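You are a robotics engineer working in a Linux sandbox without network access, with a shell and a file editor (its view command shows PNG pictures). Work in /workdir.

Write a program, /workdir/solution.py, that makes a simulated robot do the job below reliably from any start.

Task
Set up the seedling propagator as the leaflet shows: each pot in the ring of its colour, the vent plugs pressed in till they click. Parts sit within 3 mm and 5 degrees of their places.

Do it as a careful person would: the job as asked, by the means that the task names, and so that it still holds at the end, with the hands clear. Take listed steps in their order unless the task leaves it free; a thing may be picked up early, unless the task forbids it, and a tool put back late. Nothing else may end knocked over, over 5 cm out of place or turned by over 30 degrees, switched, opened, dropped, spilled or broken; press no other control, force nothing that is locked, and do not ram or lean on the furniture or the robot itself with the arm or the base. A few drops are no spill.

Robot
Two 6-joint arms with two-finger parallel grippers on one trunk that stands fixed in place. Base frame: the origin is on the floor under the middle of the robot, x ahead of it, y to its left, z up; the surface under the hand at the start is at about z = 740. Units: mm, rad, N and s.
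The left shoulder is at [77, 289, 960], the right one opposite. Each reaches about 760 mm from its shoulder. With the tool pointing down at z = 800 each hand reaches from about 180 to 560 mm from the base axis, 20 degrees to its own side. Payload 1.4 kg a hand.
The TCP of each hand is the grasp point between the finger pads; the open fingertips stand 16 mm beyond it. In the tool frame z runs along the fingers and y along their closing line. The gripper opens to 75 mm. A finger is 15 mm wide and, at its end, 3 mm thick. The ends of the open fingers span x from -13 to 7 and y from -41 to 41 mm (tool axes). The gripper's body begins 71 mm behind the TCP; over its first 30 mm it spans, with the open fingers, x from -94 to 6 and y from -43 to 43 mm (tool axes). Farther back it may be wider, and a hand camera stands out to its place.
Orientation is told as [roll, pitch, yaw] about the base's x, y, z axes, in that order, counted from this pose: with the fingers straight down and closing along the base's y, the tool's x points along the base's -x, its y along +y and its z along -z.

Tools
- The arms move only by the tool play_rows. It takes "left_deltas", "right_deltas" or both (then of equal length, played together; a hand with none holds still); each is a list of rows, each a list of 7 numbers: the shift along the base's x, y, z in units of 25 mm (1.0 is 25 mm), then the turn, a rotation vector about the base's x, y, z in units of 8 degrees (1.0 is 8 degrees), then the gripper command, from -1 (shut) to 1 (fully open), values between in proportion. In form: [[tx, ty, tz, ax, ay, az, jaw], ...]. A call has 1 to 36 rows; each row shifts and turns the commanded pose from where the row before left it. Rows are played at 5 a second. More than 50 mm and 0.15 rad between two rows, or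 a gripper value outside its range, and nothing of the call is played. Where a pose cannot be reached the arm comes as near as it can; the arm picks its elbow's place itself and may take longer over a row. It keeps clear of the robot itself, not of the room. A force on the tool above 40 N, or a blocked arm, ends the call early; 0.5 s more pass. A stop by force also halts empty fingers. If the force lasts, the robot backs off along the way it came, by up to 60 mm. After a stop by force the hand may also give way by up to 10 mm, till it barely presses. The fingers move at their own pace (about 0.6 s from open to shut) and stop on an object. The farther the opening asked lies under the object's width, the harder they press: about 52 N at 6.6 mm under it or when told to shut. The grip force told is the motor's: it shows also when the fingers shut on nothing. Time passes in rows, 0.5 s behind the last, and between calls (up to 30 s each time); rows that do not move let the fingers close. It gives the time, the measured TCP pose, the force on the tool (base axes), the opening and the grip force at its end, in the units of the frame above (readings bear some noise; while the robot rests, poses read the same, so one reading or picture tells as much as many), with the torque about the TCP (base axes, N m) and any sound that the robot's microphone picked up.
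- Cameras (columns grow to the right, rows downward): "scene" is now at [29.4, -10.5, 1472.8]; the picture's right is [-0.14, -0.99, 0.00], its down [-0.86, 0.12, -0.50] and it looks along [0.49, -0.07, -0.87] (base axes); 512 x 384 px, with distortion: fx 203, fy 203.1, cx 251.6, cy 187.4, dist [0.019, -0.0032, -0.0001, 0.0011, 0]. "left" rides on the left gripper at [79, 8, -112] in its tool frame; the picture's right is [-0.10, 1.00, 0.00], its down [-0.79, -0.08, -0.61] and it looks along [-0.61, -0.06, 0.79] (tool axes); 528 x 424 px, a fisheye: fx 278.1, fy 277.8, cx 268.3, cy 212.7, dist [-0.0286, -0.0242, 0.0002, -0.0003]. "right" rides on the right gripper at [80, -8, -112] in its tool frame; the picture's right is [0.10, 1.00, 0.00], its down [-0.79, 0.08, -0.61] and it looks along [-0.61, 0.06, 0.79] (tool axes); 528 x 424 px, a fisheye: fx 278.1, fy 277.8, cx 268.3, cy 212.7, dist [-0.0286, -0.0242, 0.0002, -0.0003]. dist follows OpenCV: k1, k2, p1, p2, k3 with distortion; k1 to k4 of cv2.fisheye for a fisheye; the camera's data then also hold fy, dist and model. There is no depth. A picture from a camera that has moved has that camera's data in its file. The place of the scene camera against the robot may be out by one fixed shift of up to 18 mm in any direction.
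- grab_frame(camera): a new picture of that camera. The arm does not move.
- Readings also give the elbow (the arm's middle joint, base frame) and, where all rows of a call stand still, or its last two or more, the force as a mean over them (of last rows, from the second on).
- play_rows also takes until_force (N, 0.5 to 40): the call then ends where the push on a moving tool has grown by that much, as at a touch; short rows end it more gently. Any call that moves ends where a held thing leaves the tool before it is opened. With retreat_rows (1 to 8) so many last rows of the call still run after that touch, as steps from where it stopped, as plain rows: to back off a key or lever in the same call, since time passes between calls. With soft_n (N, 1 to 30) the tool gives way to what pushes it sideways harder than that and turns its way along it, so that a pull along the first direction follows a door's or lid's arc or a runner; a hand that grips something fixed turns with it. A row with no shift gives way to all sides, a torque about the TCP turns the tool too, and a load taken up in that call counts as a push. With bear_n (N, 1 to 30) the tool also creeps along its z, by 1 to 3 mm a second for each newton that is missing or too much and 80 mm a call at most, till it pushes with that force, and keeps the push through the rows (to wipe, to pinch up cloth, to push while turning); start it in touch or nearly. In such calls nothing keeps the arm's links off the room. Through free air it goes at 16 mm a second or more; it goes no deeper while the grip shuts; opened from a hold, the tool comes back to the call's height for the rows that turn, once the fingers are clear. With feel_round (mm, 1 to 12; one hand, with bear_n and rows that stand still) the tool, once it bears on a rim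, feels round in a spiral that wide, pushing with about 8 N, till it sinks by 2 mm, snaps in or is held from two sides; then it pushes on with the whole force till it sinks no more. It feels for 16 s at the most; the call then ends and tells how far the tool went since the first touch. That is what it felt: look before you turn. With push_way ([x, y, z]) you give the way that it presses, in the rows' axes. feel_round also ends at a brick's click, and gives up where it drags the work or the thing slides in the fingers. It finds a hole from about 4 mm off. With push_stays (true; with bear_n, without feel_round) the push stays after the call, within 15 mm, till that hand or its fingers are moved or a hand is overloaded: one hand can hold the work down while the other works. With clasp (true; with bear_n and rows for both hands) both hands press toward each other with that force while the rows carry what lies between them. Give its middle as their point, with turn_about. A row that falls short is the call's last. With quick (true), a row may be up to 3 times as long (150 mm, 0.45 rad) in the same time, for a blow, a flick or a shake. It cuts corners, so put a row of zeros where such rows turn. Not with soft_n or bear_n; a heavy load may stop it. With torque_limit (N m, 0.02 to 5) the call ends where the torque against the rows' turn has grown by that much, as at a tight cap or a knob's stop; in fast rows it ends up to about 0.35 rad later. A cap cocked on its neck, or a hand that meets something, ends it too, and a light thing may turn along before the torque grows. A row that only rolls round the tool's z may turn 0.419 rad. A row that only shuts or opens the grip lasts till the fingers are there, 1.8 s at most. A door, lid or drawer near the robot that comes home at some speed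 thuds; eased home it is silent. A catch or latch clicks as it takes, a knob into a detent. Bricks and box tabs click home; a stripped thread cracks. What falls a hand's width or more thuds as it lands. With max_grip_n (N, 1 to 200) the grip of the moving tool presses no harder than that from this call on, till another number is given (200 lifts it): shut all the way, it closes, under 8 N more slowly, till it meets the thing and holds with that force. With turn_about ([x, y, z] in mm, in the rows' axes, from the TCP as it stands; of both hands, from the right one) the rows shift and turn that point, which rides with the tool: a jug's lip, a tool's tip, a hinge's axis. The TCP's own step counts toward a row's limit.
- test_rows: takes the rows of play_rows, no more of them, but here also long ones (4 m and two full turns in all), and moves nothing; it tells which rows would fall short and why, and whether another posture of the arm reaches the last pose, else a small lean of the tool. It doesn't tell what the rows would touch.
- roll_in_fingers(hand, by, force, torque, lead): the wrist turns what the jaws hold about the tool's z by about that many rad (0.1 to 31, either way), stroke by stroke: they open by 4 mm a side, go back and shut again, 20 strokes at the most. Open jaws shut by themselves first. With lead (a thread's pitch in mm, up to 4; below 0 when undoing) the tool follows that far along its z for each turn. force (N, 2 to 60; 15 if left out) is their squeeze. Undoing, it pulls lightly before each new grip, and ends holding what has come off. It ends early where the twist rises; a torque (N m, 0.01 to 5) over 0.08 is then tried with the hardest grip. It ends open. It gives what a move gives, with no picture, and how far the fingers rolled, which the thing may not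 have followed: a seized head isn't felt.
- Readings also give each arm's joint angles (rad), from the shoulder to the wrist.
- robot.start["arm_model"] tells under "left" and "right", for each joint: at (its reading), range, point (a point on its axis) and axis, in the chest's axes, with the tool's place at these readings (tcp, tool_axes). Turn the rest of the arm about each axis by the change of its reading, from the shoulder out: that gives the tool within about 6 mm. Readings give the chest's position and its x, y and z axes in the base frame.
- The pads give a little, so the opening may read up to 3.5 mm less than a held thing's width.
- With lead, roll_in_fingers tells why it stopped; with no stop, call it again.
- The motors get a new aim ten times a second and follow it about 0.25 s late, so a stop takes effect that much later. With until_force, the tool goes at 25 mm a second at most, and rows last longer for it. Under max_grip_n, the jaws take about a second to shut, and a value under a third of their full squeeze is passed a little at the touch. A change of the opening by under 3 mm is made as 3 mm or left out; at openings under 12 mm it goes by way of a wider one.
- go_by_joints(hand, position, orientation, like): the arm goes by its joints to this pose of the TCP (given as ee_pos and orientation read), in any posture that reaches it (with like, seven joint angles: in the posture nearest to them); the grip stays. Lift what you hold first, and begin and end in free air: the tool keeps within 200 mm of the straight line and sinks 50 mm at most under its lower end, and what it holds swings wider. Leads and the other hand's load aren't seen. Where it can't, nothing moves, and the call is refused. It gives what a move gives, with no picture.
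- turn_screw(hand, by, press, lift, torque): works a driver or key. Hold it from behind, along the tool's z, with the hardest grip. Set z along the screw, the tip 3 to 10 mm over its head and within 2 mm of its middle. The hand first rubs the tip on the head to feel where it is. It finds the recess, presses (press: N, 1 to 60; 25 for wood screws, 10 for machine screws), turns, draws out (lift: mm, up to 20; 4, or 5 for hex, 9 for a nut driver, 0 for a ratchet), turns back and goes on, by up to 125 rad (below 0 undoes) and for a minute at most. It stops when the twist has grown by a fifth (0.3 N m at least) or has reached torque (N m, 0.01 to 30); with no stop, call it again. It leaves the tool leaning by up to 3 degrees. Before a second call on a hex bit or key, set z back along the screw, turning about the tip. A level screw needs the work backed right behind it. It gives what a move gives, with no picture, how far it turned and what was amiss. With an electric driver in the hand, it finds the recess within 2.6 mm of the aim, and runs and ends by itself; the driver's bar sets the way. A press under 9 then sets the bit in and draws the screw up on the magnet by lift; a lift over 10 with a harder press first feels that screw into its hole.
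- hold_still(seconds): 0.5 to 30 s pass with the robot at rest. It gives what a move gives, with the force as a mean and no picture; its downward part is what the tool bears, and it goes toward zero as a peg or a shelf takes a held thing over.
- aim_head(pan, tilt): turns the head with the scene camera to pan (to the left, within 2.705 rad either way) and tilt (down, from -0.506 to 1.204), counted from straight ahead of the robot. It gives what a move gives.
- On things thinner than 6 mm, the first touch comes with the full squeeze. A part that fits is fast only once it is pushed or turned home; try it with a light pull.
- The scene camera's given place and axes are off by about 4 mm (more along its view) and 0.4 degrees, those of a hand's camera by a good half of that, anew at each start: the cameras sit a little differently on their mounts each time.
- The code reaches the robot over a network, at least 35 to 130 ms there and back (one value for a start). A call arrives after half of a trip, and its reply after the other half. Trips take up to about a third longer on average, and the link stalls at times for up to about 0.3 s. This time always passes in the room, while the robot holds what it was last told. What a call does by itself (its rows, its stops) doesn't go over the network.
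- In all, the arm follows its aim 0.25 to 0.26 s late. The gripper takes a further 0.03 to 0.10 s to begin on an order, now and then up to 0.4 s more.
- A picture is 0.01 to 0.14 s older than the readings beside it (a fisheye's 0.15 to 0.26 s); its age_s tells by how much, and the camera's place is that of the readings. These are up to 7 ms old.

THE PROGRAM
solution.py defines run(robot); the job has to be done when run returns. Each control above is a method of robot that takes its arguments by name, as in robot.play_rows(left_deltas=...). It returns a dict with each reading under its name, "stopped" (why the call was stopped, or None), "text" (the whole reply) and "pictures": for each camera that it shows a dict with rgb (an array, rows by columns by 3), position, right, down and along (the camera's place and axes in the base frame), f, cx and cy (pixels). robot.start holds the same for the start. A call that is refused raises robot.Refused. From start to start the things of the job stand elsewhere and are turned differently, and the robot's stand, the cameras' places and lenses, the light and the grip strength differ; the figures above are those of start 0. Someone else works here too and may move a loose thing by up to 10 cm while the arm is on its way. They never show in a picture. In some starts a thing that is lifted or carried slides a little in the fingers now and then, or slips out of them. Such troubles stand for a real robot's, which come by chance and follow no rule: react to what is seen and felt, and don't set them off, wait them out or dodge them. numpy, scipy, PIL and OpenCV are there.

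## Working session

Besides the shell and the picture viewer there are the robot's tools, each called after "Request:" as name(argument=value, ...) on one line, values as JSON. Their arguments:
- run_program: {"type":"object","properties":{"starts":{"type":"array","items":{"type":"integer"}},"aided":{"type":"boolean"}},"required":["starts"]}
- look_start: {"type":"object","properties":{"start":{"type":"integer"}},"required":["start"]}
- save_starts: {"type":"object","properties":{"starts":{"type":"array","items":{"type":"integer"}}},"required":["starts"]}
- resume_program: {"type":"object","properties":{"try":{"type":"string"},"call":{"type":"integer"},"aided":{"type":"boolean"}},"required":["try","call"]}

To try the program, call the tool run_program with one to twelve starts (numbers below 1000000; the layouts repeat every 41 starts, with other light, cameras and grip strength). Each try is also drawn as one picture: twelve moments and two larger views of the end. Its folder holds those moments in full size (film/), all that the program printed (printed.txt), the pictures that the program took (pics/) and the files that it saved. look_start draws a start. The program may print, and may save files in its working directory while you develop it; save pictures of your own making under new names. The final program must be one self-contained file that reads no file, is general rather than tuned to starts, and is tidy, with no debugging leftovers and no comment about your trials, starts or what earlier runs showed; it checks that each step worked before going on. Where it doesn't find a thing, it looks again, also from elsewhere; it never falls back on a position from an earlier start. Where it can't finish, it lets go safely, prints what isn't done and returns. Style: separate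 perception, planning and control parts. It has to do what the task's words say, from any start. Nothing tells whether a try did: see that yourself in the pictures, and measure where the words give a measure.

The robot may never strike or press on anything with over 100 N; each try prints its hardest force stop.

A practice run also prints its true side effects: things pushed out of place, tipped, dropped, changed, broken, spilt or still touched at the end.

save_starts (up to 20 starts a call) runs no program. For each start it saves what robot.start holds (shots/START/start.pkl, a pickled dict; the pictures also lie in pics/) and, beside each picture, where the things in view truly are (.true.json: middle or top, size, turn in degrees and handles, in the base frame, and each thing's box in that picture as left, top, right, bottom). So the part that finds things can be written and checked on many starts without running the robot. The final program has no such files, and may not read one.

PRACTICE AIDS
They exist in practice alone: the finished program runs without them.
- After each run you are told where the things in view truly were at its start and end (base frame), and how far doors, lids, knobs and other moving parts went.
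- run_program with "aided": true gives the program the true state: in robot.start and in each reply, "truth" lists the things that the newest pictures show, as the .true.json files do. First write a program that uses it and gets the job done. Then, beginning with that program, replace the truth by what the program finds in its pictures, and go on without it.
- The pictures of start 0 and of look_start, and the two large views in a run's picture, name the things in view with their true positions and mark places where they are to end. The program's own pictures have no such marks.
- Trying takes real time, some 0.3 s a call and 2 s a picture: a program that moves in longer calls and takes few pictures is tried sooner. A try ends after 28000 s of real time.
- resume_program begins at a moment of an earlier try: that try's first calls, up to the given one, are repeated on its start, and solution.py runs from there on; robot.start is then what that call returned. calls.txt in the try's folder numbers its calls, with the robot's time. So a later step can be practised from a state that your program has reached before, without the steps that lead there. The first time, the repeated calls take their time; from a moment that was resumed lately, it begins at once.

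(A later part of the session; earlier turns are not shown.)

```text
Trying again: the right arm was stopped (stopped in row 18 (right hand): the arm was blocked; the commanded pose is now the measured one).
Trying again: the right arm was stopped (stopped in row 3 (right hand): the arm was blocked; the commanded pose is now the measured one).
Trying again: the right arm was stopped (stopped in row 8 (right hand): the arm was blocked; the commanded pose is now the measured one).
Trying again: the right arm was stopped (stopped in row 2 (right hand): the arm was blocked; the commanded pose is now the measured one).
Trying again: the fingers missed the white pot.
Trying again: the fingers missed the white pot.
Trying again: the right arm was stopped (stopped in row 7 (right hand): the arm was blocked (hand on something outside); the commanded pose is now the measured one).
Trying again: the right arm was stopped (stopped in row 1 (right hand): the arm was blocked; the commanded pose is now the measured one).
Trying again: the right arm was stopped (stopped in row 10 (right hand): the arm was blocked; the commanded pose is now the measured one).
Stopped: the yellow pot could not be fitted. Not in place: yellow pot, orange pot, dome, plug, plug.

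start 13: the program ran to its end; ended at 842 s after 591 calls; force stops 0; side effects: none; picture: runs/018_start13/film.png
truly, at the start (base frame, mm): green water tray middle [469.0, -133.0, 757.0], turned -145.0 degrees; grey pot rack middle [700.0, -217.0, 762.0], turned -106.0 degrees; clear dome middle [624.0, 114.0, 790.0], turned 11.0 degrees; orange seedling pot middle [394.0, -462.0, 774.0], turned -4.0 degrees; white seedling pot middle [738.0, -369.0, 773.0], turned -36.0 degrees; blue seedling pot middle [460.0, -324.0, 774.0], turned -12.0 degrees; yellow seedling pot middle [559.0, -341.0, 773.0], turned 32.0 degrees; black gauge tube middle [407.0, 163.0, 762.0], turned 4.0 degrees; orange float middle [386.0, 34.0, 773.0], turned 74.0 degrees; red vent plug middle [456.0, 142.0, 750.0], turned 51.0 degrees; red vent plug middle [629.0, 2.0, 750.0], turned -148.0 degrees; white seedling box right front ear middle [417.0, 413.0, 741.0], turned to -0.0 degrees (shut 90.0, open 0.0); white seedling box inner wall middle [372.0, 520.0, 741.0], turned to 0.0 degrees (shut 90.0, open 0.0); white seedling box wall top middle [395.0, 520.0, 741.0], turned to -0.0 degrees (shut 90.0, open 0.0); white seedling box front wall middle [419.0, 520.0, 741.0], turned to -0.0 degrees (shut 90.0, open 0.0); sealed seedling dish middle [445.0, 320.0, 748.0], turned 90.0 degrees
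truly, at the end (base frame, mm): green water tray middle [469.0, -134.0, 757.0], turned -145.0 degrees; grey pot rack middle [470.0, -135.0, 766.0], turned -145.0 degrees; clear dome middle [468.0, -135.0, 816.0], turned 35.0 degrees; orange seedling pot middle [498.0, -81.0, 778.0], turned 16.0 degrees; white seedling pot middle [408.0, -145.0, 777.0], turned 73.0 degrees; blue seedling pot middle [532.0, -125.0, 778.0], turned -22.0 degrees; yellow seedling pot middle [440.0, -190.0, 777.0], turned 22.0 degrees; black gauge tube middle [470.0, -136.0, 766.0], turned -110.0 degrees; orange float middle [470.0, -136.0, 781.0], turned 50.0 degrees; red vent plug middle [423.0, -166.0, 848.0], turned 27.0 degrees; red vent plug middle [513.0, -103.0, 848.0], turned -175.0 degrees; white seedling box inner wall middle [372.0, 520.0, 741.0], turned to 0.0 degrees (shut 90.0, open 0.0); white seedling box wall top middle [395.0, 520.0, 741.0], turned to -0.0 degrees (shut 90.0, open 0.0); white seedling box right front ear middle [417.0, 413.0, 741.0], turned to -0.0 degrees (shut 90.0, open 0.0); white seedling box front wall middle [419.0, 520.0, 741.0], turned to -0.0 degrees (shut 90.0, open 0.0); sealed seedling dish middle [445.0, 320.0, 748.0], turned 90.0 degrees
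truly, parts that move: white seedling box right front ear turns from 90 (shut) to 0 (open) degrees: -0 at the start, -0 to -0 on the way, -0 at the end; white seedling box inner wall turns from 90 (shut) to 0 (open) degrees: 0 at the start, 0 to 0 on the way, 0 at the end; white seedling box wall top turns from 90 (shut) to 0 (open) degrees: -0 at the start, -0 to -0 on the way, -0 at the end; white seedling box front wall turns from 90 (shut) to 0 (open) degrees: -0 at the start, -0 to -0 on the way, -0 at the end; white seedling box right side turns from 90 (shut) to 0 (open) degrees: 0 at the start, 0 to 0 on the way, 0 at the end; white seedling box right back ear turns from 90 (shut) to 0 (open) degrees: 0 at the start, 0 to 0 on the way, 0 at the end; white seedling box right lid wing turns from 90 (shut) to 0 (open) degrees: 0 at the start, 0 to 0 on the way, 0 at the end
leaflet [ 794. -140.] 0.80573326
leaflet [794. 516.] 0.6684267
Trying again: the plug cannot be put down as it is held.
The propagator is set up.

start 14: the program ran to its end; ended at 207 s after 101 calls; force stops 0; side effects: none; picture: runs/018_start14/film.png
truly, at the start (base frame, mm): green water tray middle [575.0, 31.0, 757.0], turned -172.0 degrees; grey pot rack middle [733.0, -265.0, 762.0], turned -91.0 degrees; clear dome middle [572.0, 246.0, 790.0], turned 134.0 degrees; orange seedling pot middle [345.0, -355.0, 774.0], turned -119.0 degrees; white seedling pot middle [451.0, -339.0, 773.0], turned -3.0 degrees; blue seedling pot middle [420.0, -22.0, 774.0], turned 1.0 degrees; yellow seedling pot middle [422.0, -184.0, 773.0], turned 133.0 degrees; black gauge tube middle [407.0, 87.0, 762.0], turned -77.0 degrees; orange float middle [343.0, 57.0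, 773.0], turned 75.0 degrees; red vent plug middle [408.0, 192.0, 750.0], turned 24.0 degrees; red vent plug middle [354.0, -94.0, 750.0], turned -59.0 degrees; sealed seedling dish middle [395.0, 420.0, 748.0], turned 90.0 degrees; white seedling box right front ear middle [367.0, 513.0, 741.0], turned to -0.0 degrees (shut 90.0, open 0.0); white seedling box inner wall middle [321.0, 620.0, 741.0], turned to 0.0 degrees (shut 90.0, open 0.0); white seedling box wall top middle [345.0, 620.0, 741.0], turned to -0.0 degrees (shut 90.0, open 0.0); white seedling box right side middle [456.0, 513.0, 741.0], turned to 0.0 degrees (shut 90.0, open 0.0)
truly, at the end (base frame, mm): green water tray middle [533.0, -142.0, 757.0], turned 120.0 degrees; grey pot rack middle [733.0, -265.0, 762.0], turned -91.0 degrees; clear dome middle [572.0, 246.0, 790.0], turned 134.0 degrees; orange seedling pot middle [345.0, -355.0, 774.0], turned -119.0 degrees; white seedling pot middle [451.0, -339.0, 773.0], turned -3.0 degrees; blue seedling pot middle [420.0, -22.0, 774.0], turned 1.0 degrees; yellow seedling pot middle [422.0, -184.0, 773.0], turned 133.0 degrees; black gauge tube middle [407.0, 87.0, 762.0], turned -77.0 degrees; orange float middle [343.0, 57.0, 773.0], turned 75.0 degrees; red vent plug middle [408.0, 192.0, 750.0], turned 24.0 degrees; red vent plug middle [354.0, -94.0, 750.0], turned -59.0 degrees; sealed seedling dish middle [395.0, 420.0, 748.0], turned 90.0 degrees; white seedling box right front ear middle [367.0, 513.0, 741.0], turned to -0.0 degrees (shut 90.0, open 0.0); white seedling box inner wall middle [321.0, 620.0, 741.0], turned to 0.0 degrees (shut 90.0, open 0.0); white seedling box wall top middle [345.0, 620.0, 741.0], turned to -0.0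 degrees (shut 90.0, open 0.0); white seedling box front wall middle [369.0, 620.0, 741.0], turned to -0.0 degrees (shut 90.0, open 0.0)
truly, parts that move: white seedling box right front ear turns from 90 (shut) to 0 (open) degrees: -0 at the start, -0 to -0 on the way, -0 at the end; white seedling box inner wall turns from 90 (shut) to 0 (open) degrees: 0 at the start, 0 to 0 on the way, 0 at the end; white seedling box wall top turns from 90 (shut) to 0 (open) degrees: -0 at the start, -0 to -0 on the way, -0 at the end; white seedling box right side turns from 90 (shut) to 0 (open) degrees: 0 at the start, 0 to 0 on the way, 0 at the end; white seedling box front wall turns from 90 (shut) to 0 (open) degrees: -0 at the start, -0 to -0 on the way, -0 at the end; white seedling box right back ear turns from 90 (shut) to 0 (open) degrees: 0 at the start, 0 to 0 on the way, 0 at the end
leaflet [752.  76.] 0.8464028
leaflet [764. 620.] 0.6927427
Trying again: the rack is not where it was.
Trying again: the rack is not where it was.
Trying again: the rack is not where it was.
Trying again: the rack is not where it was.
Trying again: the rack is not where it was.
Trying again: the rack is not where it was.
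Trying again: the rack is not where it was.
Trying again: the rack is not where it was.
Stopped: the rack could not be fitted. Not in place: rack, tube, float, yellow pot, white pot, blue pot, orange pot, dome, plug, plug.

start 15: the program ran to its end; ended at 822 s after 563 calls; force stops 0; side effects: none; picture: runs/018_start15/film.png
truly, at the start (base frame, mm): green water tray middle [621.0, 53.0, 757.0], turned -172.0 degrees; grey pot rack middle [676.0, -250.0, 762.0], turned -10.0 degrees; clear dome middle [543.0, 348.0, 790.0], turned -4.0 degrees; orange seedling pot middle [655.0, -121.0, 774.0], turned -66.0 degrees; white seedling pot middle [460.0, -106.0, 773.0], turned 105.0 degrees; blue seedling pot middle [521.0, -293.0, 774.0], turned -121.0 degrees; yellow seedling pot middle [427.0, 59.0, 773.0], turned 53.0 degrees; black gauge tube middle [407.0, 137.0, 762.0], turned -39.0 degrees; orange float middle [420.0, 182.0, 773.0], turned 122.0 degrees; red vent plug middle [396.0, -5.0, 750.0], turned -152.0 degrees; red vent plug middle [673.0, 198.0, 750.0], turned -179.0 degrees; sealed seedling dish middle [495.0, 470.0, 748.0], turned 90.0 degrees; white seedling box right front ear middle [467.0, 563.0, 741.0], turned to -0.0 degrees (shut 90.0, open 0.0); orange seal ring middle [575.0, -675.0, 742.0], turned 90.0 degrees; moss brick middle [615.0, 470.0, 748.0], turned -2.0 degrees
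truly, at the end (base frame, mm): green water tray middle [551.0, 79.0, 757.0], turned -105.0 degrees; grey pot rack middle [551.0, 78.0, 766.0], turned 75.0 degrees; clear dome middle [550.0, 80.0, 816.0], turned -105.0 degrees; orange seedling pot middle [564.0, 18.0, 778.0], turned -51.0 degrees; white seedling pot middle [593.0, 125.0, 777.0], turned 119.0 degrees; blue seedling pot middle [510.0, 30.0, 778.0], turned -107.0 degrees; yellow seedling pot middle [540.0, 139.0, 777.0], turned 52.0 degrees; black gauge tube middle [552.0, 78.0, 766.0], turned 17.0 degrees; orange float middle [552.0, 77.0, 781.0], turned 105.0 degrees; red vent plug middle [564.0, 133.0, 848.0], turned -137.0 degrees; red vent plug middle [536.0, 27.0, 848.0], turned -164.0 degrees; sealed seedling dish middle [495.0, 470.0, 748.0], turned 90.0 degrees; white seedling box right front ear middle [467.0, 563.0, 741.0], turned to -0.0 degrees (shut 90.0, open 0.0); white seedling box inner wall middle [421.0, 670.0, 741.0], turned to 0.0 degrees (shut 90.0, open 0.0); white seedling box wall top middle [445.0, 670.0, 741.0], turned to -0.0 degrees (shut 90.0, open 0.0); white seedling box front wall middle [469.0, 670.0, 741.0], turned to -0.0 degrees (shut 90.0, open 0.0)
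truly, parts that move: white seedling box right front ear turns from 90 (shut) to 0 (open) degrees: -0 at the start, -0 to -0 on the way, -0 at the end; white seedling box inner wall turns from 90 (shut) to 0 (open) degrees: 0 at the start, 0 to 0 on the way, 0 at the end; white seedling box wall top turns from 90 (shut) to 0 (open) degrees: -0 at the start, -0 to -0 on the way, -0 at the end; white seedling box front wall turns from 90 (shut) to 0 (open) degrees: -0 at the start, -0 to -0 on the way, -0 at the end; white seedling box right side turns from 90 (shut) to 0 (open) degrees: 0 at the start, 0 to 0 on the way, 0 at the end; white seedling box right back ear turns from 90 (shut) to 0 (open) degrees: 0 at the start, 0 to 0 on the way, 0 at the end; white seedling box right lid wing turns from 90 (shut) to 0 (open) degrees: 0 at the start, 0 to 0 on the way, 0 at the end
leaflet [830. 132.] 0.8824595
leaflet [866. 676.] 0.69292325
Trying again: the plug is not where it was.
Trying again: the plug cannot be put down as it is held.
The propagator is set up.

start 17: the program ran to its end; ended at 1124 s after 775 calls; force stops 0; side effects: none; picture: runs/018_start17/film.png
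truly, at the start (base frame, mm): green water tray middle [601.0, 8.0, 757.0], turned -94.0 degrees; grey pot rack middle [489.0, -468.0, 762.0], turned 114.0 degrees; clear dome middle [447.0, 164.0, 790.0], turned 87.0 degrees; orange seedling pot middle [326.0, -286.0, 774.0], turned 172.0 degrees; white seedling pot middle [506.0, -177.0, 773.0], turned -54.0 degrees; blue seedling pot middle [347.0, -441.0, 774.0], turned -26.0 degrees; yellow seedling pot middle [395.0, -293.0, 773.0], turned -94.0 degrees; black gauge tube middle [474.0, -94.0, 762.0], turned -84.0 degrees; orange float middle [434.0, -78.0, 773.0], turned 125.0 degrees; red vent plug middle [349.0, 72.0, 750.0], turned -8.0 degrees; red vent plug middle [296.0, 150.0, 750.0], turned 133.0 degrees; sealed seedling dish middle [345.0, 320.0, 748.0], turned 90.0 degrees; moss brick middle [465.0, 320.0, 748.0], turned -2.0 degrees; white seedling box right front ear middle [317.0, 413.0, 741.0], turned to -0.0 degrees (shut 90.0, open 0.0); white seedling box right side middle [406.0, 413.0, 741.0], turned to 0.0 degrees (shut 90.0, open 0.0); white seedling box right back ear middle [493.0, 413.0, 741.0], turned to 0.0 degrees (shut 90.0, open 0.0)
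truly, at the end (base frame, mm): green water tray middle [607.0, 10.0, 757.0], turned -94.0 degrees; grey pot rack middle [607.0, 11.0, 766.0], turned 85.0 degrees; clear dome middle [608.0, 9.0, 816.0], turned 86.0 degrees; orange seedling pot middle [629.0, -48.0, 778.0], turned 138.0 degrees; white seedling pot middle [640.0, 63.0, 777.0], turned -58.0 degrees; blue seedling pot middle [575.0, -42.0, 778.0], turned 29.0 degrees; yellow seedling pot middle [586.0, 70.0, 777.0], turned -38.0 degrees; black gauge tube middle [607.0, 11.0, 766.0], turned -64.0 degrees; orange float middle [608.0, 10.0, 781.0], turned 138.0 degrees; red vent plug middle [612.0, 64.0, 848.0], turned 4.0 degrees; red vent plug middle [604.0, -46.0, 848.0], turned 100.0 degrees; white seedling box right front ear middle [317.0, 413.0, 741.0], turned to -0.0 degrees (shut 90.0, open 0.0); white seedling box inner wall middle [272.0, 520.0, 741.0], turned to 0.0 degrees (shut 90.0, open 0.0); white seedling box wall top middle [295.0, 520.0, 741.0], turned to -0.0 degrees (shut 90.0, open 0.0); white seedling box front wall middle [319.0, 520.0, 741.0], turned to -0.0 degrees (shut 90.0, open 0.0); sealed seedling dish middle [345.0, 320.0, 748.0], turned 90.0 degrees
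truly, parts that move: white seedling box right front ear turns from 90 (shut) to 0 (open) degrees: -0 at the start, -0 to -0 on the way, -0 at the end; white seedling box right side turns from 90 (shut) to 0 (open) degrees: 0 at the start, 0 to 0 on the way, 0 at the end; white seedling box right back ear turns from 90 (shut) to 0 (open) degrees: 0 at the start, 0 to 0 on the way, 0 at the end; white seedling box inner wall turns from 90 (shut) to 0 (open) degrees: 0 at the start, 0 to 0 on the way, 0 at the end; white seedling box wall top turns from 90 (shut) to 0 (open) degrees: -0 at the start, -0 to -0 on the way, -0 at the end; white seedling box front wall turns from 90 (shut) to 0 (open) degrees: -0 at the start, -0 to -0 on the way, -0 at the end; white seedling box right lid wing turns from 90 (shut) to 0 (open) degrees: 0 at the start, 0 to 0 on the way, 0 at the end
leaflet [710. -84.] 0.8793786
leaflet [716. 532.] 0.6926402
Trying again: the tray is not where it was.
Trying again: the tray is not where it was.
Trying again: the tray is not where it was.
Trying again: the tray is not where it was.
Trying again: the tray is not where it was.
Trying again: the tray is not where it was.
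The propagator is set up.

start 22: the program ran to its end; ended at 1215 s after 667 calls; force stops 0; side effects: none; picture: runs/018_start22/film.png
truly, at the start (base frame, mm): green water tray middle [439.0, -149.0, 757.0], turned -176.0 degrees; grey pot rack middle [666.0, -253.0, 762.0], turned 144.0 degrees; clear dome middle [577.0, 135.0, 790.0], turned -3.0 degrees; orange seedling pot middle [364.0, -430.0, 774.0], turned -60.0 degrees; white seedling pot middle [374.0, -336.0, 773.0], turned -46.0 degrees; blue seedling pot middle [445.0, -314.0, 774.0], turned -93.0 degrees; yellow seedling pot middle [640.0, -110.0, 773.0], turned 128.0 degrees; black gauge tube middle [381.0, 120.0, 762.0], turned 77.0 degrees; orange float middle [394.0, -5.0, 773.0], turned 83.0 degrees; red vent plug middle [436.0, 194.0, 750.0], turned 73.0 degrees; red vent plug middle [671.0, -20.0, 750.0], turned 93.0 degrees; white seedling box right front ear middle [417.0, 463.0, 741.0], turned to -0.0 degrees (shut 90.0, open 0.0); sealed seedling dish middle [445.0, 370.0, 748.0], turned 90.0 degrees; white seedling box inner wall middle [372.0, 570.0, 741.0], turned to 0.0 degrees (shut 90.0, open 0.0); white seedling box wall top middle [395.0, 570.0, 741.0], turned to -0.0 degrees (shut 90.0, open 0.0); white seedling box front wall middle [419.0, 570.0, 741.0], turned to -0.0 degrees (shut 90.0, open 0.0)
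truly, at the end (base frame, mm): green water tray middle [432.0, -136.0, 757.0], turned 121.0 degrees; grey pot rack middle [432.0, -134.0, 766.0], turned 120.0 degrees; clear dome middle [431.0, -136.0, 816.0], turned -59.0 degrees; orange seedling pot middle [481.0, -168.0, 778.0], turned -46.0 degrees; white seedling pot middle [428.0, -71.0, 777.0], turned -2.0 degrees; blue seedling pot middle [435.0, -196.0, 778.0], turned -78.0 degrees; yellow seedling pot middle [381.0, -99.0, 777.0], turned 171.0 degrees; black gauge tube middle [432.0, -134.0, 766.0], turned 61.0 degrees; orange float middle [433.0, -134.0, 781.0], turned 54.0 degrees; red vent plug middle [403.0, -89.0, 848.0], turned 43.0 degrees; red vent plug middle [671.0, -20.0, 750.0], turned 93.0 degrees; white seedling box right front ear middle [417.0, 463.0, 741.0], turned to -0.0 degrees (shut 90.0, open 0.0); white seedling box inner wall middle [372.0, 570.0, 741.0], turned to 0.0 degrees (shut 90.0, open 0.0); white seedling box wall top middle [395.0, 570.0, 741.0], turned to -0.0 degrees (shut 90.0, open 0.0); sealed seedling dish middle [445.0, 370.0, 748.0], turned 90.0 degrees; white seedling box front wall middle [419.0, 570.0, 741.0], turned to -0.0 degrees (shut 90.0, open 0.0)
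truly, parts that move: white seedling box right front ear turns from 90 (shut) to 0 (open) degrees: -0 at the start, -0 to -0 on the way, -0 at the end; white seedling box inner wall turns from 90 (shut) to 0 (open) degrees: 0 at the start, 0 to 0 on the way, 0 at the end; white seedling box wall top turns from 90 (shut) to 0 (open) degrees: -0 at the start, -0 to -0 on the way, -0 at the end; white seedling box front wall turns from 90 (shut) to 0 (open) degrees: -0 at the start, -0 to -0 on the way, -0 at the end; white seedling box right side turns from 90 (shut) to 0 (open) degrees: 0 at the start, 0 to 0 on the way, 0 at the end; white seedling box right back ear turns from 90 (shut) to 0 (open) degrees: 0 at the start, 0 to 0 on the way, 0 at the end; white seedling box right lid wing turns from 90 (shut) to 0 (open) degrees: 0 at the start, 0 to 0 on the way, 0 at the end
leaflet [824. -68.] 0.898311
leaflet [824. 580.] 0.72106975
Trying again: the rack is not where it was.
Trying again: the rack is not where it was.
Trying again: the yellow pot is not where it was.
Trying again: the yellow pot is not where it was.
Trying again: the plug is not where it was.
Trying again: the plug is not where it was.
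Trying again: the plug is not where it was.
Trying again: the plug is not where it was.
Trying again: the plug is not where it was.
Trying again: the plug is not where it was.
Trying again: the plug is not where it was.
Trying again: the plug is not where it was.
Stopped: the plug could not be fitted. Not in place: plug.

start 23: the program ran to its end; ended at 681 s after 472 calls; force stops 0; side effects: none; picture: runs/018_start23/film.png
truly, at the start (base frame, mm): green water tray middle [344.0, -94.0, 757.0], turned 90.0 degrees; grey pot rack middle [632.0, -264.0, 762.0], turned -147.0 degrees; clear dome middle [586.0, 170.0, 790.0], turned -7.0 degrees; orange seedling pot middle [379.0, -268.0, 774.0], turned 0.0 degrees; white seedling pot middle [507.0, -104.0, 773.0], turned 178.0 degrees; blue seedling pot middle [414.0, -423.0, 774.0], turned 54.0 degrees; yellow seedling pot middle [647.0, -60.0, 773.0], turned -101.0 degrees; black gauge tube middle [534.0, -45.0, 762.0], turned -132.0 degrees; orange float middle [368.0, 120.0, 773.0], turned 128.0 degrees; red vent plug middle [395.0, 199.0, 750.0], turned 57.0 degrees; red vent plug middle [291.0, 177.0, 750.0], turned -161.0 degrees; sealed seedling dish middle [395.0, 420.0, 748.0], turned 90.0 degrees; orange seal ring middle [475.0, -725.0, 742.0], turned 90.0 degrees; moss brick middle [515.0, 420.0, 748.0], turned -2.0 degrees; green filter cap middle [580.0, -720.0, 778.0], turned -90.0 degrees; yellow filter screen middle [475.0, -805.0, 769.0], turned 90.0 degrees
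truly, at the end (base frame, mm): green water tray middle [344.0, -94.0, 757.0], turned 90.0 degrees; grey pot rack middle [344.0, -93.0, 766.0], turned 90.0 degrees; clear dome middle [344.0, -94.0, 816.0], turned -90.0 degrees; orange seedling pot middle [370.0, -148.0, 778.0], turned -30.0 degrees; white seedling pot middle [371.0, -38.0, 777.0], turned 118.0 degrees; blue seedling pot middle [318.0, -149.0, 778.0], turned 70.0 degrees; yellow seedling pot middle [317.0, -37.0, 777.0], turned -102.0 degrees; black gauge tube middle [344.0, -94.0, 766.0], turned -158.0 degrees; orange float middle [345.0, -94.0, 781.0], turned 98.0 degrees; red vent plug middle [344.0, -39.0, 848.0], turned 26.0 degrees; red vent plug middle [344.0, -149.0, 848.0], turned 168.0 degrees; sealed seedling dish middle [395.0, 420.0, 748.0], turned 90.0 degrees; white seedling box right front ear middle [367.0, 513.0, 741.0], turned to -0.0 degrees (shut 90.0, open 0.0); white seedling box inner wall middle [321.0, 620.0, 741.0], turned to 0.0 degrees (shut 90.0, open 0.0); white seedling box wall top middle [345.0, 620.0, 741.0], turned to -0.0 degrees (shut 90.0, open 0.0); white seedling box front wall middle [369.0, 620.0, 741.0], turned to -0.0 degrees (shut 90.0, open 0.0)
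truly, parts that move: white seedling box right front ear turns from 90 (shut) to 0 (open) degrees: -0 at the start, -0 to -0 on the way, -0 at the end; white seedling box inner wall turns from 90 (shut) to 0 (open) degrees: 0 at the start, 0 to 0 on the way, 0 at the end; white seedling box wall top turns from 90 (shut) to 0 (open) degrees: -0 at the start, -0 to -0 on the way, -0 at the end; white seedling box front wall turns from 90 (shut) to 0 (open) degrees: -0 at the start, -0 to -0 on the way, -0 at the end; white seedling box right side turns from 90 (shut) to 0 (open) degrees: 0 at the start, 0 to 0 on the way, 0 at the end; white seedling box right back ear turns from 90 (shut) to 0 (open) degrees: 0 at the start, 0 to 0 on the way, 0 at the end; white seedling box right lid wing turns from 90 (shut) to 0 (open) degrees: 0 at the start, 0 to 0 on the way, 0 at the end
leaflet [764. -28.] 0.8159021
leaflet [764. 636.] 0.6473398
The propagator is set up.

start 26: the program ran to its end; ended at 186 s after 89 calls; force stops 1, the hardest at 42 N; side effects: none; picture: runs/018_start26/film.png
truly, at the start (base frame, mm): green water tray middle [566.0, -204.0, 757.0], turned -77.0 degrees; grey pot rack middle [744.0, -514.0, 762.0], turned 34.0 degrees; clear dome middle [656.0, 73.0, 790.0], turned 91.0 degrees; orange seedling pot middle [509.0, -475.0, 774.0], turned -8.0 degrees; white seedling pot middle [555.0, -397.0, 773.0], turned 20.0 degrees; blue seedling pot middle [427.0, -378.0, 774.0], turned 126.0 degrees; yellow seedling pot middle [699.0, -297.0, 773.0], turned -10.0 degrees; black gauge tube middle [448.0, 129.0, 762.0], turned 169.0 degrees; orange float middle [455.0, -62.0, 773.0], turned 104.0 degrees; red vent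 plug middle [401.0, -168.0, 750.0], turned -45.0 degrees; red vent plug middle [402.0, 74.0, 750.0], turned -113.0 degrees; white seedling box inner wall middle [371.0, 470.0, 741.0], turned to 0.0 degrees (shut 90.0, open 0.0); white seedling box wall top middle [395.0, 470.0, 741.0], turned to -0.0 degrees (shut 90.0, open 0.0); white seedling box right front ear middle [417.0, 363.0, 741.0], turned to -0.0 degrees (shut 90.0, open 0.0); white seedling box front wall middle [419.0, 470.0, 741.0], turned to -0.0 degrees (shut 90.0, open 0.0); sealed seedling dish middle [445.0, 270.0, 748.0], turned 90.0 degrees
truly, at the end (base frame, mm): green water tray middle [566.0, -204.0, 757.0], turned -77.0 degrees; grey pot rack middle [640.0, -481.0, 762.0], turned 76.0 degrees; clear dome middle [656.0, 73.0, 790.0], turned 91.0 degrees; orange seedling pot middle [509.0, -475.0, 774.0], turned -8.0 degrees; white seedling pot middle [467.0, -301.0, 773.0], turned 35.0 degrees; blue seedling pot middle [427.0, -378.0, 774.0], turned 126.0 degrees; yellow seedling pot middle [699.0, -297.0, 773.0], turned -10.0 degrees; black gauge tube middle [448.0, 129.0, 762.0], turned 169.0 degrees; orange float middle [455.0, -62.0, 773.0], turned 104.0 degrees; red vent plug middle [401.0, -168.0, 750.0], turned -45.0 degrees; red vent plug middle [402.0, 74.0, 750.0], turned -113.0 degrees; white seedling box inner wall middle [371.0, 470.0, 741.0], turned to 0.0 degrees (shut 90.0, open 0.0); white seedling box wall top middle [395.0, 470.0, 741.0], turned to -0.0 degrees (shut 90.0, open 0.0); white seedling box front wall middle [419.0, 470.0, 741.0], turned to -0.0 degrees (shut 90.0, open 0.0); white seedling box right front ear middle [417.0, 363.0, 741.0], turned to -0.0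 degrees (shut 90.0, open 0.0); white seedling box left front ear middle [417.0, 577.0, 741.0], turned to -0.0 degrees (shut 90.0, open 0.0)
truly, parts that move: white seedling box inner wall turns from 90 (shut) to 0 (open) degrees: 0 at the start, 0 to 0 on the way, 0 at the end; white seedling box wall top turns from 90 (shut) to 0 (open) degrees: -0 at the start, -0 to -0 on the way, -0 at the end; white seedling box right front ear turns from 90 (shut) to 0 (open) degrees: -0 at the start, -0 to -0 on the way, -0 at the end; white seedling box front wall turns from 90 (shut) to 0 (open) degrees: -0 at the start, -0 to -0 on the way, -0 at the end; white seedling box left front ear turns from 90 (shut) to 0 (open) degrees: -0 at the start, -0 to -0 on the way, -0 at the end; white seedling box right side turns from 90 (shut) to 0 (open) degrees: 0 at the start, 0 to 0 on the way, 0 at the end; white seedling box right back ear turns from 90 (shut) to 0 (open) degrees: 0 at the start, 0 to 0 on the way, 0 at the end
leaflet [806. 476.] 0.69461936
leaflet [ 788. -172.] 0.61766875
Trying again: the rack is not where it was.
Trying again: the rack is not where it was.
Trying again: the right arm was stopped (stopped in row 13 (right hand): the force on the tool passed its limit at 42 N (the readings are from after the stop); the commanded pose is now the measured one).
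Stopped: there is no room to set the rack down. Not in place: rack, tube, float, yellow pot, white pot, blue pot, orange pot, dome, plug, plug.

start 28: the program ran to its end; ended at 833 s after 572 calls; force stops 0; side effects: none; picture: runs/018_start28/film.png
truly, at the start (base frame, mm): green water tray middle [439.0, -165.0, 757.0], turned 36.0 degrees; grey pot rack middle [547.0, -387.0, 762.0], turned 171.0 degrees; clear dome middle [451.0, 131.0, 790.0], turned 155.0 degrees; orange seedling pot middle [244.0, -411.0, 774.0], turned -173.0 degrees; white seedling pot middle [256.0, -322.0, 773.0], turned 122.0 degrees; blue seedling pot middle [211.0, -221.0, 774.0], turned 64.0 degrees; yellow seedling pot middle [333.0, -407.0, 773.0], turned -74.0 degrees; black gauge tube middle [197.0, -73.0, 762.0], turned -95.0 degrees; orange float middle [195.0, -14.0, 773.0], turned 60.0 degrees; red vent plug middle [272.0, -136.0, 750.0], turned 19.0 degrees; red vent plug middle [305.0, 18.0, 750.0], turned 13.0 degrees; sealed seedling dish middle [295.0, 370.0, 748.0], turned 90.0 degrees; moss brick middle [415.0, 370.0, 748.0], turned -2.0 degrees
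truly, at the end (base frame, mm): green water tray middle [442.0, -167.0, 757.0], turned 36.0 degrees; grey pot rack middle [441.0, -168.0, 766.0], turned -144.0 degrees; clear dome middle [442.0, -167.0, 816.0], turned -144.0 degrees; orange seedling pot middle [472.0, -113.0, 778.0], turned 133.0 degrees; white seedling pot middle [381.0, -178.0, 777.0], turned -157.0 degrees; blue seedling pot middle [503.0, -157.0, 778.0], turned -35.0 degrees; yellow seedling pot middle [412.0, -223.0, 777.0], turned -68.0 degrees; black gauge tube middle [441.0, -169.0, 766.0], turned 66.0 degrees; orange float middle [441.0, -170.0, 781.0], turned 25.0 degrees; red vent plug middle [486.0, -134.0, 848.0], turned -47.0 degrees; red vent plug middle [397.0, -199.0, 848.0], turned -26.0 degrees; white seedling box right front ear middle [267.0, 463.0, 741.0], turned to -0.0 degrees (shut 90.0, open 0.0); sealed seedling dish middle [295.0, 370.0, 748.0], turned 90.0 degrees; white seedling box right side middle [356.0, 463.0, 741.0], turned to 0.0 degrees (shut 90.0, open 0.0); white seedling box inner wall middle [221.0, 570.0, 741.0], turned to 0.0 degrees (shut 90.0, open 0.0); white seedling box wall top middle [245.0, 570.0, 741.0], turned to -0.0 degrees (shut 90.0, open 0.0)
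truly, parts that move: white seedling box right front ear turns from 90 (shut) to 0 (open) degrees: -0 at the start, -0 to -0 on the way, -0 at the end; white seedling box right side turns from 90 (shut) to 0 (open) degrees: 0 at the start, 0 to 0 on the way, 0 at the end; white seedling box inner wall turns from 90 (shut) to 0 (open) degrees: 0 at the start, 0 to 0 on the way, 0 at the end; white seedling box wall top turns from 90 (shut) to 0 (open) degrees: -0 at the start, -0 to -0 on the way, -0 at the end; white seedling box right back ear turns from 90 (shut) to 0 (open) degrees: 0 at the start, 0 to 0 on the way, 0 at the end; white seedling box right lid wing turns from 90 (shut) to 0 (open) degrees: 0 at the start, 0 to 0 on the way, 0 at the end
leaflet [638. -84.] 0.8852143
leaflet [656. 588.] 0.66918266
Trying again: the tube is not where it was.
Trying again: the right arm was stopped (out of reach).
Trying again: the tube is not where it was.
Trying again: the tray is not where it was.
The propagator is set up.

start 29: the program ran to its end; ended at 590 s after 422 calls; force stops 0; side effects: none; picture: runs/018_start29/film.png
truly, at the start (base frame, mm): green water tray middle [454.0, -189.0, 757.0], turned -38.0 degrees; grey pot rack middle [509.0, -485.0, 762.0], turned -146.0 degrees; clear dome middle [523.0, 80.0, 790.0], turned 17.0 degrees; orange seedling pot middle [202.0, -539.0, 774.0], turned 172.0 degrees; white seedling pot middle [357.0, -512.0, 773.0], turned 4.0 degrees; blue seedling pot middle [253.0, -401.0, 774.0], turned -121.0 degrees; yellow seedling pot middle [465.0, -343.0, 773.0], turned 176.0 degrees; black gauge tube middle [303.0, -146.0, 762.0], turned 173.0 degrees; orange float middle [336.0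, -49.0, 773.0], turned 57.0 degrees; red vent plug middle [293.0, -266.0, 750.0], turned -146.0 degrees; red vent plug middle [291.0, 165.0, 750.0], turned 115.0 degrees; sealed seedling dish middle [295.0, 270.0, 748.0], turned 90.0 degrees; moss brick middle [415.0, 270.0, 748.0], turned -2.0 degrees; white seedling box right front ear middle [267.0, 363.0, 741.0], turned to -0.0 degrees (shut 90.0, open 0.0); white seedling box right side middle [356.0, 363.0, 741.0], turned to 0.0 degrees (shut 90.0, open 0.0); white seedling box right back ear middle [443.0, 363.0, 741.0], turned to 0.0 degrees (shut 90.0, open 0.0)
truly, at the end (base frame, mm): green water tray middle [454.0, -188.0, 757.0], turned -38.0 degrees; grey pot rack middle [455.0, -187.0, 766.0], turned -38.0 degrees; clear dome middle [453.0, -189.0, 816.0], turned -38.0 degrees; orange seedling pot middle [394.0, -176.0, 778.0], turned -105.0 degrees; white seedling pot middle [483.0, -242.0, 777.0], turned 40.0 degrees; blue seedling pot middle [429.0, -131.0, 778.0], turned -9.0 degrees; yellow seedling pot middle [514.0, -200.0, 777.0], turned -161.0 degrees; black gauge tube middle [456.0, -187.0, 766.0], turned 167.0 degrees; orange float middle [455.0, -187.0, 781.0], turned 34.0 degrees; red vent plug middle [409.0, -155.0, 848.0], turned -170.0 degrees; red vent plug middle [496.0, -222.0, 848.0], turned 64.0 degrees; white seedling box inner wall middle [222.0, 470.0, 741.0], turned to 0.0 degrees (shut 90.0, open 0.0); white seedling box wall top middle [245.0, 470.0, 741.0], turned to -0.0 degrees (shut 90.0, open 0.0); white seedling box front wall middle [269.0, 470.0, 741.0], turned to -0.0 degrees (shut 90.0, open 0.0); white seedling box right front ear middle [267.0, 363.0, 741.0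], turned to -0.0 degrees (shut 90.0, open 0.0); white seedling box middle [356.0, 470.0, 741.0], turned -90.0 degrees
truly, parts that move: white seedling box right front ear turns from 90 (shut) to 0 (open) degrees: -0 at the start, -0 to -0 on the way, -0 at the end; white seedling box right side turns from 90 (shut) to 0 (open) degrees: 0 at the start, 0 to 0 on the way, 0 at the end; white seedling box right back ear turns from 90 (shut) to 0 (open) degrees: 0 at the start, 0 to 0 on the way, 0 at the end; white seedling box inner wall turns from 90 (shut) to 0 (open) degrees: 0 at the start, 0 to 0 on the way, 0 at the end; white seedling box wall top turns from 90 (shut) to 0 (open) degrees: -0 at the start, -0 to -0 on the way, -0 at the end; white seedling box front wall turns from 90 (shut) to 0 (open) degrees: -0 at the start, -0 to -0 on the way, -0 at the end; white seedling box back wall turns from 90 (shut) to 0 (open) degrees: -0 at the start, -0 to -0 on the way, -0 at the end; white seedling box right lid wing turns from 90 (shut) to 0 (open) degrees: 0 at the start, 0 to 0 on the way, 0 at the end
leaflet [656. 476.] 0.70971906
leaflet [ 656. -188.] 0.69084275
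The propagator is set up.
```

```bash
cd /workdir; python tmp/sum.py 018 | sed "s/; the commanded pose is now the measured one//g; s/stopped in row//g; s/T:'[^[]*\[/[/g"
```

```text
018_start12 
    46 rack r7/15(0.1) ..... d5.28 .. d5.28 ... d5.08 . d5.41 .. d5.88 ... d4.44 . d4.77 ... d5.07 [the rack does not go in] r0.94 
   257 rack r7/5(1.1) .... d2.16 r1.14 ok 
   315 tube r22/15(1.1) . d0.56 r0.78 ok 
   363 float r12/10(0.0) ... d0.96 r1.27 ok 
   419 yellow pot r42/35(2.8) [the fingers missed the yellow pot] S:yellow 
   450 yellow pot r42/35(4.3) [the right arm was stopped ( 18 (right hand): t] 
   456 yellow pot r42/35(4.6) [the right arm was stopped ( 3 (right hand): th] 
   458 yellow pot r42/40(5.8) [the right arm was stopped ( 8 (right hand): th] 
   462 yellow pot r42/40(5.8) [the right arm was stopped ( 2 (right hand): th] 
   466 white pot r42/10(0.4) [the fingers missed the white pot] S:white 
   512 white pot r42/0(0.5) [the fingers missed the white pot] S:white 
   567 white pot r42/0(0.7) .. d1.27 r2.49 ok 
   631 blue pot r42/15(0.1) .... d23.1 . d1.59 r1.97 ok 
   734 yellow pot r42/-45(7.1)> [the right arm was stopped ( 7 (right hand): th] 
   750 yellow pot r42/40(8.0) [the right arm was stopped ( 1 (right hand): th] 
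   754 yellow pot r42/40(8.2) [the right arm was stopped ( 10 (right hand): t] END 767.8
018_start13 
    43 rack r7/35(2.8) ...... d4.74 .. d1.37 r1.21 ok 
   168 tube r22/25(1.3) .... d1.47 r1.69 ok 
   243 float r12/10(0.0) .. d0.71 r0.89 ok 
   300 orange pot r42/10(0.2) .. d1.31 r2.02 S:orange ok 
   353 yellow pot r42/10(0.2) .. d1.09 r1.53 ok 
   394 blue pot r42/10(0.2) . d2.85 r1.71 ok 
   440 white pot r42/50(8.0)> r4.53 
   474 white pot r42/10(0.3) . d1.27 r1.68 ok S:rack 
   529 dome r47/60(11.0)> r2.75 
   572 dome r47/10(0.0) ..... d1.93 r1.48 ok 
   642 plug r28/30(1.4) .. d1.33 P9 r1.91 ok 
   694 plug l28/40(5.2) RF93/0.44/t17 [the plug cannot be put down as it is held] RF80/0.57/t18 r2.14 
   748 plug r28/25(1.2) .... d0.59 P9 r1.62 ok S:dome END 841.8
018_start14 
    42 tray r10/15(15.3)> r2.75 
   111 rack r7/35(3.4) [the rack is not where it was] S:rack S:dome 
   136 rack r7/35(5.3) [the rack is not where it was] S:rack reloc S:tray 
   156 rack r7/35(7.5) [the rack is not where it was] S:rack reloc 
   166 rack r7/35(8.7) [the rack is not where it was] S:rack 
   173 rack r7/35(11.2) [the rack is not where it was] S:rack 
   179 rack r7/35(12.7) [the rack is not where it was] S:rack 
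   186 rack r7/35(15.0) [the rack is not where it was] S:rack 
   193 rack r7/35(16.8) [the rack is not where it was] S:rack END 206.9
018_start15 
    42 tray l10/25(20.1)> r1.18 
   108 rack r26/40(8.1) ..... d7.86 ... d1.15 r1.0 ok 
   201 tube l22/20(0.5) ... d1.25 r1.62 ok 
   267 float l12/20(0.3) .. d0.97 r0.99 ok 
   316 orange pot r42/35(3.1) ... d2.91 r4.03 ok 
   374 white pot l42/25(0.8) . d1.62 r2.01 ok 
   435 yellow pot l42/10(0.2) .. d1.05 r2.23 ok 
   480 blue pot r42/25(1.0) RF84/0.91/t1 . d1.96 r1.01 ok S:rack 
   544 dome l13/25(1.2) ... d1.36 r1.21 ok 
   608 plug l28/25(0.7) .... d1.62 P12 r0.76 ok 
   680 plug l28/45(7.7) [the plug is not where it was] S:plug 
   700 plug l28/40(7.3) [the plug cannot be put down as it is held] r6.93 
   736 plug l28/35(4.5) .... d3.12 P12 r3.13 ok S:dome END 822.4
018_start17 
    44 rack r7/35(2.7) ..... d7.51 .... d4.61 . d6.28 . d2.39 r1.52 ok 
   195 tube l22/35(3.6) .. d1.67 r2.68 ok 
   247 float l12/35(2.8) .... d1.8 r1.88 ok 
   319 white pot r42/10(7.2)> r1.66 
   361 white pot l42/35(4.3) .... d4.63 r4.1 ok 
   435 yellow pot r42/10(4.2)> r2.6 
   476 orange pot r42/40(4.7) .. d2.09 r2.31 ok 
   524 yellow pot l42/25(0.9) RF77/0.90/t1 . d2.36 r3.66 ok 
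   574 blue pot r42/25(1.6) RF73/0.91/t2 ... d2.15 r2.28 ok S:rack 
   634 dome l13/40(4.9) [the tray is not where it was] r2.44 S:tray 
   688 dome l13/40(5.1) [the tray is not where it was] r2.37 S:tray 
   745 dome l13/40(5.2) [the tray is not where it was] r1.27 S:tray 
   800 dome l13/40(5.1) [the tray is not where it was] r1.31 
   851 dome l13/40(5.6) [the tray is not where it was] r1.11 
   894 dome l13/40(5.9) [the tray is not where it was] r2.86 
   936 dome l13/40(6.2) .... d0.68 r1.51 ok 
  1000 plug l28/35(3.0) .... d1.67 P9 r1.51 ok 
  1062 plug r28/40(4.4) . RF100/0.59/t2 d3.0 P12 r1.29 ok S:dome END 1124.1
018_start22 
    43 tray r10/10(42.7)> r1.47 
   109 rack r26/35(4.9)> [the rack is not where it was] S:rack S:plug 
   137 rack r7/45(6.7)> r3.11 S:dome 
   197 rack r7/15(0.2) [the rack is not where it was] S:rack S:dome 
   226 rack r7/20(2.3) .. d5.1 ... d5.0 . d8.6 ... d2.33 r1.82 ok 
   326 tube r22/20(0.3) . d1.37 RF42/0.86/t0 r0.74 S:tube ok 
   385 float r12/10(0.0) ... d38.3 ... d0.56 r0.63 ok 
   468 yellow pot r42/35(3.1) [the yellow pot is not where it was] S:dome 
   487 yellow pot r42/35(4.6) [the yellow pot is not where it was] S:yellow 
   518 blue pot r42/10(0.2) .. d2.16 r2.0 S:blue ok 
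   586 yellow pot r42/40(5.2) .. d3.12 r4.03 ok 
   633 white pot r42/10(0.2) . d1.93 r2.32 ok 
   677 orange pot r42/10(0.2) . d1.87 r2.31 S:orange ok S:rack 
   749 dome l47/30(1.9) ..... d1.1 r1.11 ok 
   841 plug l28/20(0.3) . d0.66 P12 r0.9 ok 
   892 plug r28/50(9.1)> [the plug is not where it was] S:plug 
   933 plug r28/50(10.5)> [the plug is not where it was] S:plug 
   970 plug r28/50(12.4)> [the plug is not where it was] S:plug 
  1006 plug r28/50(13.6)> [the plug is not where it was] S:plug 
  1051 plug r28/50(15.4)> [the plug is not where it was] S:plug 
  1089 plug r28/50(16.7)> [the plug is not where it was] S:plug 
  1128 plug r28/50(18.6)> [the plug is not where it was] S:plug 
  1166 plug r28/50(19.8)> [the plug is not where it was] S:plug END 1215.2
018_start23 
    42 rack r7/-10(3.1) ..... d1.71 r1.94 ok 
   134 tube r22/20(0.3) ... d1.39 r1.43 ok 
   182 float l12/10(0.0) RF50/0.86/t1 .... d2.87 r1.94 ok 
   249 orange pot r42/15(0.1) . d0.44 r1.12 ok 
   296 white pot r42/10(0.2) . d1.2 r1.63 ok 
   336 yellow pot r42/40(5.5)> r5.64 
   370 yellow pot r42/15(0.3) . d0.89 r1.45 ok 
   410 blue pot r42/10(0.2) . d1.98 r2.25 S:blue ok S:rack 
   480 dome l47/25(0.8) ... d1.12 r1.18 ok 
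   547 plug l28/10(0.0) .... d0.29 P9 r1.67 ok 
   602 plug r28/15(0.2) ... d0.75 P9 r1.12 ok S:dome END 681.1
018_start26 
    42 white pot r42/15(3.3)> r2.58 
   102 rack r16/50(20.3)> [the rack is not where it was] S:rack 
   123 rack r16/50(22.4)> [the rack is not where it was] S:rack 
   141 rack r16/50(24.4)> RF75/0.65/t24 [the right arm was stopped ( 13 (right hand): t] END 186.0
018_start28 
    44 rack r7/15(0.3) .. d4.46 . d1.78 r1.46 ok 
   124 tube r22/-45(4.4) [the tube is not where it was] S:tube SURVEY 
   190 tube r22/-20(4.8) T:"right hand out of reach, approached as far as the arm can: row 24 (row 24: t [the right arm was stopped (out of reach)] 
   200 tube r22/-45(5.1) RF47/0.84/t10 .. RF44/0.66/t8 d20.4 ... RF43/0.75/t21 d33.9 .. d2.12 r1.9 ok 
   295 float r12/-50(3.9) [the tube is not where it was] r2.01 
   356 float r12/10(0.0) . d2.0 r2.23 ok 
   400 white pot r42/10(0.3) . d2.24 r2.22 ok 
   451 orange pot r42/0(0.5) . d1.17 r2.06 ok 
   491 yellow pot r42/10(0.2) . d0.51 r0.24 ok 
   531 blue pot r42/-20(3.1) . d1.07 r1.09 ok S:rack 
   584 dome r13/30(1.6) [the tray is not where it was] r3.21 S:tray 
   633 dome r47/10(0.0) ..... d1.76 r1.58 ok 
   698 plug r28/10(0.0) ... d6.27 . d6.29 . d6.58 .. d1.33 P9 r0.78 ok 
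   776 plug r28/10(0.0) ... d0.97 P9 r0.98 ok S:dome END 832.8
018_start29 
    44 rack r7/15(0.1) ... d0.57 r0.76 ok 
   125 tube r22/10(0.2) ... d2.07 r1.81 ok 
   173 float r12/10(0.0) .... d1.45 r1.09 ok 
   236 orange pot r42/-20(4.3) . d1.43 r1.65 ok 
   282 white pot r42/10(0.2) . d0.97 r1.55 ok 
   331 yellow pot r42/10(0.2) . d1.84 r1.95 ok 
   367 blue pot r42/10(0.2) . d0.89 r2.12 ok S:rack 
   424 dome r47/35(3.1) ... d2.06 r2.13 ok 
   476 plug r28/15(0.1) ... d1.15 P9 r0.95 ok 
   530 plug r28/10(0.0) .. d0.94 P9 r1.03 ok S:dome END 589.5
018_start5 
    42 tray r10/25(27.2)> r1.56 
   108 rack r26/40(11.6)> r2.51 
   152 rack r26/25(5.7) [the rack cannot be put down as it is held] r6.03 
   189 rack r26/30(5.8) [the rack cannot be put down as it is held] r3.73 
   222 rack r26/35(9.1) ... d1.84 r2.09 ok 
   274 tube r22/20(0.6) .... d2.1 r2.34 ok 
   340 float r12/25(0.8) .... d1.17 r0.73 ok 
   409 orange pot r42/30(1.8) .... d2.47 r3.11 ok 
   476 yellow pot r42/15(0.3) ... d2.35 r2.54 ok 
   528 white pot r42/25(1.0) T:"right hand out of reach, approached as far as the arm can: row 1 (row 1: the [the right arm was stopped (out of reach)] r6.54 
   580 white pot r42/25(1.2) .. d2.57 r2.26 ok 
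   632 blue pot r42/20(0.7) . d1.72 r2.37 ok S:rack 
   680 plug l28/15(3.2)> r1.22 
   721 plug l28/20(3.6)> r5.88 
   755 dome l13/55(10.5)> r5.97 S:dome 
   810 dome r13/25(1.3) .. d0.98 r1.23 ok 
   863 plug l28/15(4.2)> r2.18 
   904 plug r28/25(0.8) [the plug cannot be put down as it is held] r2.96 
   955 plug r28/25(0.9) [the plug cannot be put down as it is held] r0.91 
   995 plug r28/25(1.1) ... d2.25 P12 r1.28 ok 
  1055 plug r28/25(0.8) [the plug cannot be put down as it is held] r1.72 
  1088 plug r28/25(0.9) ... RF91/0.66/t11 d3.57 P12 r1.21 ok S:dome END 1164.1
018_start8 
    41 tray r10/10(13.4)> r8.87 
   104 rack r7/25(0.7) .. d8.97 .... d6.77 . d7.69 ... d2.54 r2.46 ok 
   204 tube r22/15(0.2) . d1.69 r0.63 ok 
   251 float r12/15(0.1) .... d0.68 r0.37 ok 
   311 yellow pot r42/15(0.3) [the fingers missed the yellow pot] S:yellow 
   337 yellow pot r42/15(0.4) .. d1.64 r1.96 ok 
   378 blue pot r42/20(0.5) .. d1.66 r1.96 ok 
   423 orange pot r42/10(0.2) . d1.77 r1.85 ok 
   469 white pot r42/10(0.2) . d1.17 r1.23 ok S:rack 
   520 dome l13/45(15.1)> r1.57 
   561 dome r13/50(8.4)> r2.51 
   613 dome r13/15(0.2) .... d1.36 r2.43 ok 
   685 plug r28/25(1.4) . RF101/0.65/t2 d2.94 P9 r0.81 ok 
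   732 plug r28/35(2.3) .... d1.53 P12 r0.76 ok S:dome END 804.5
```

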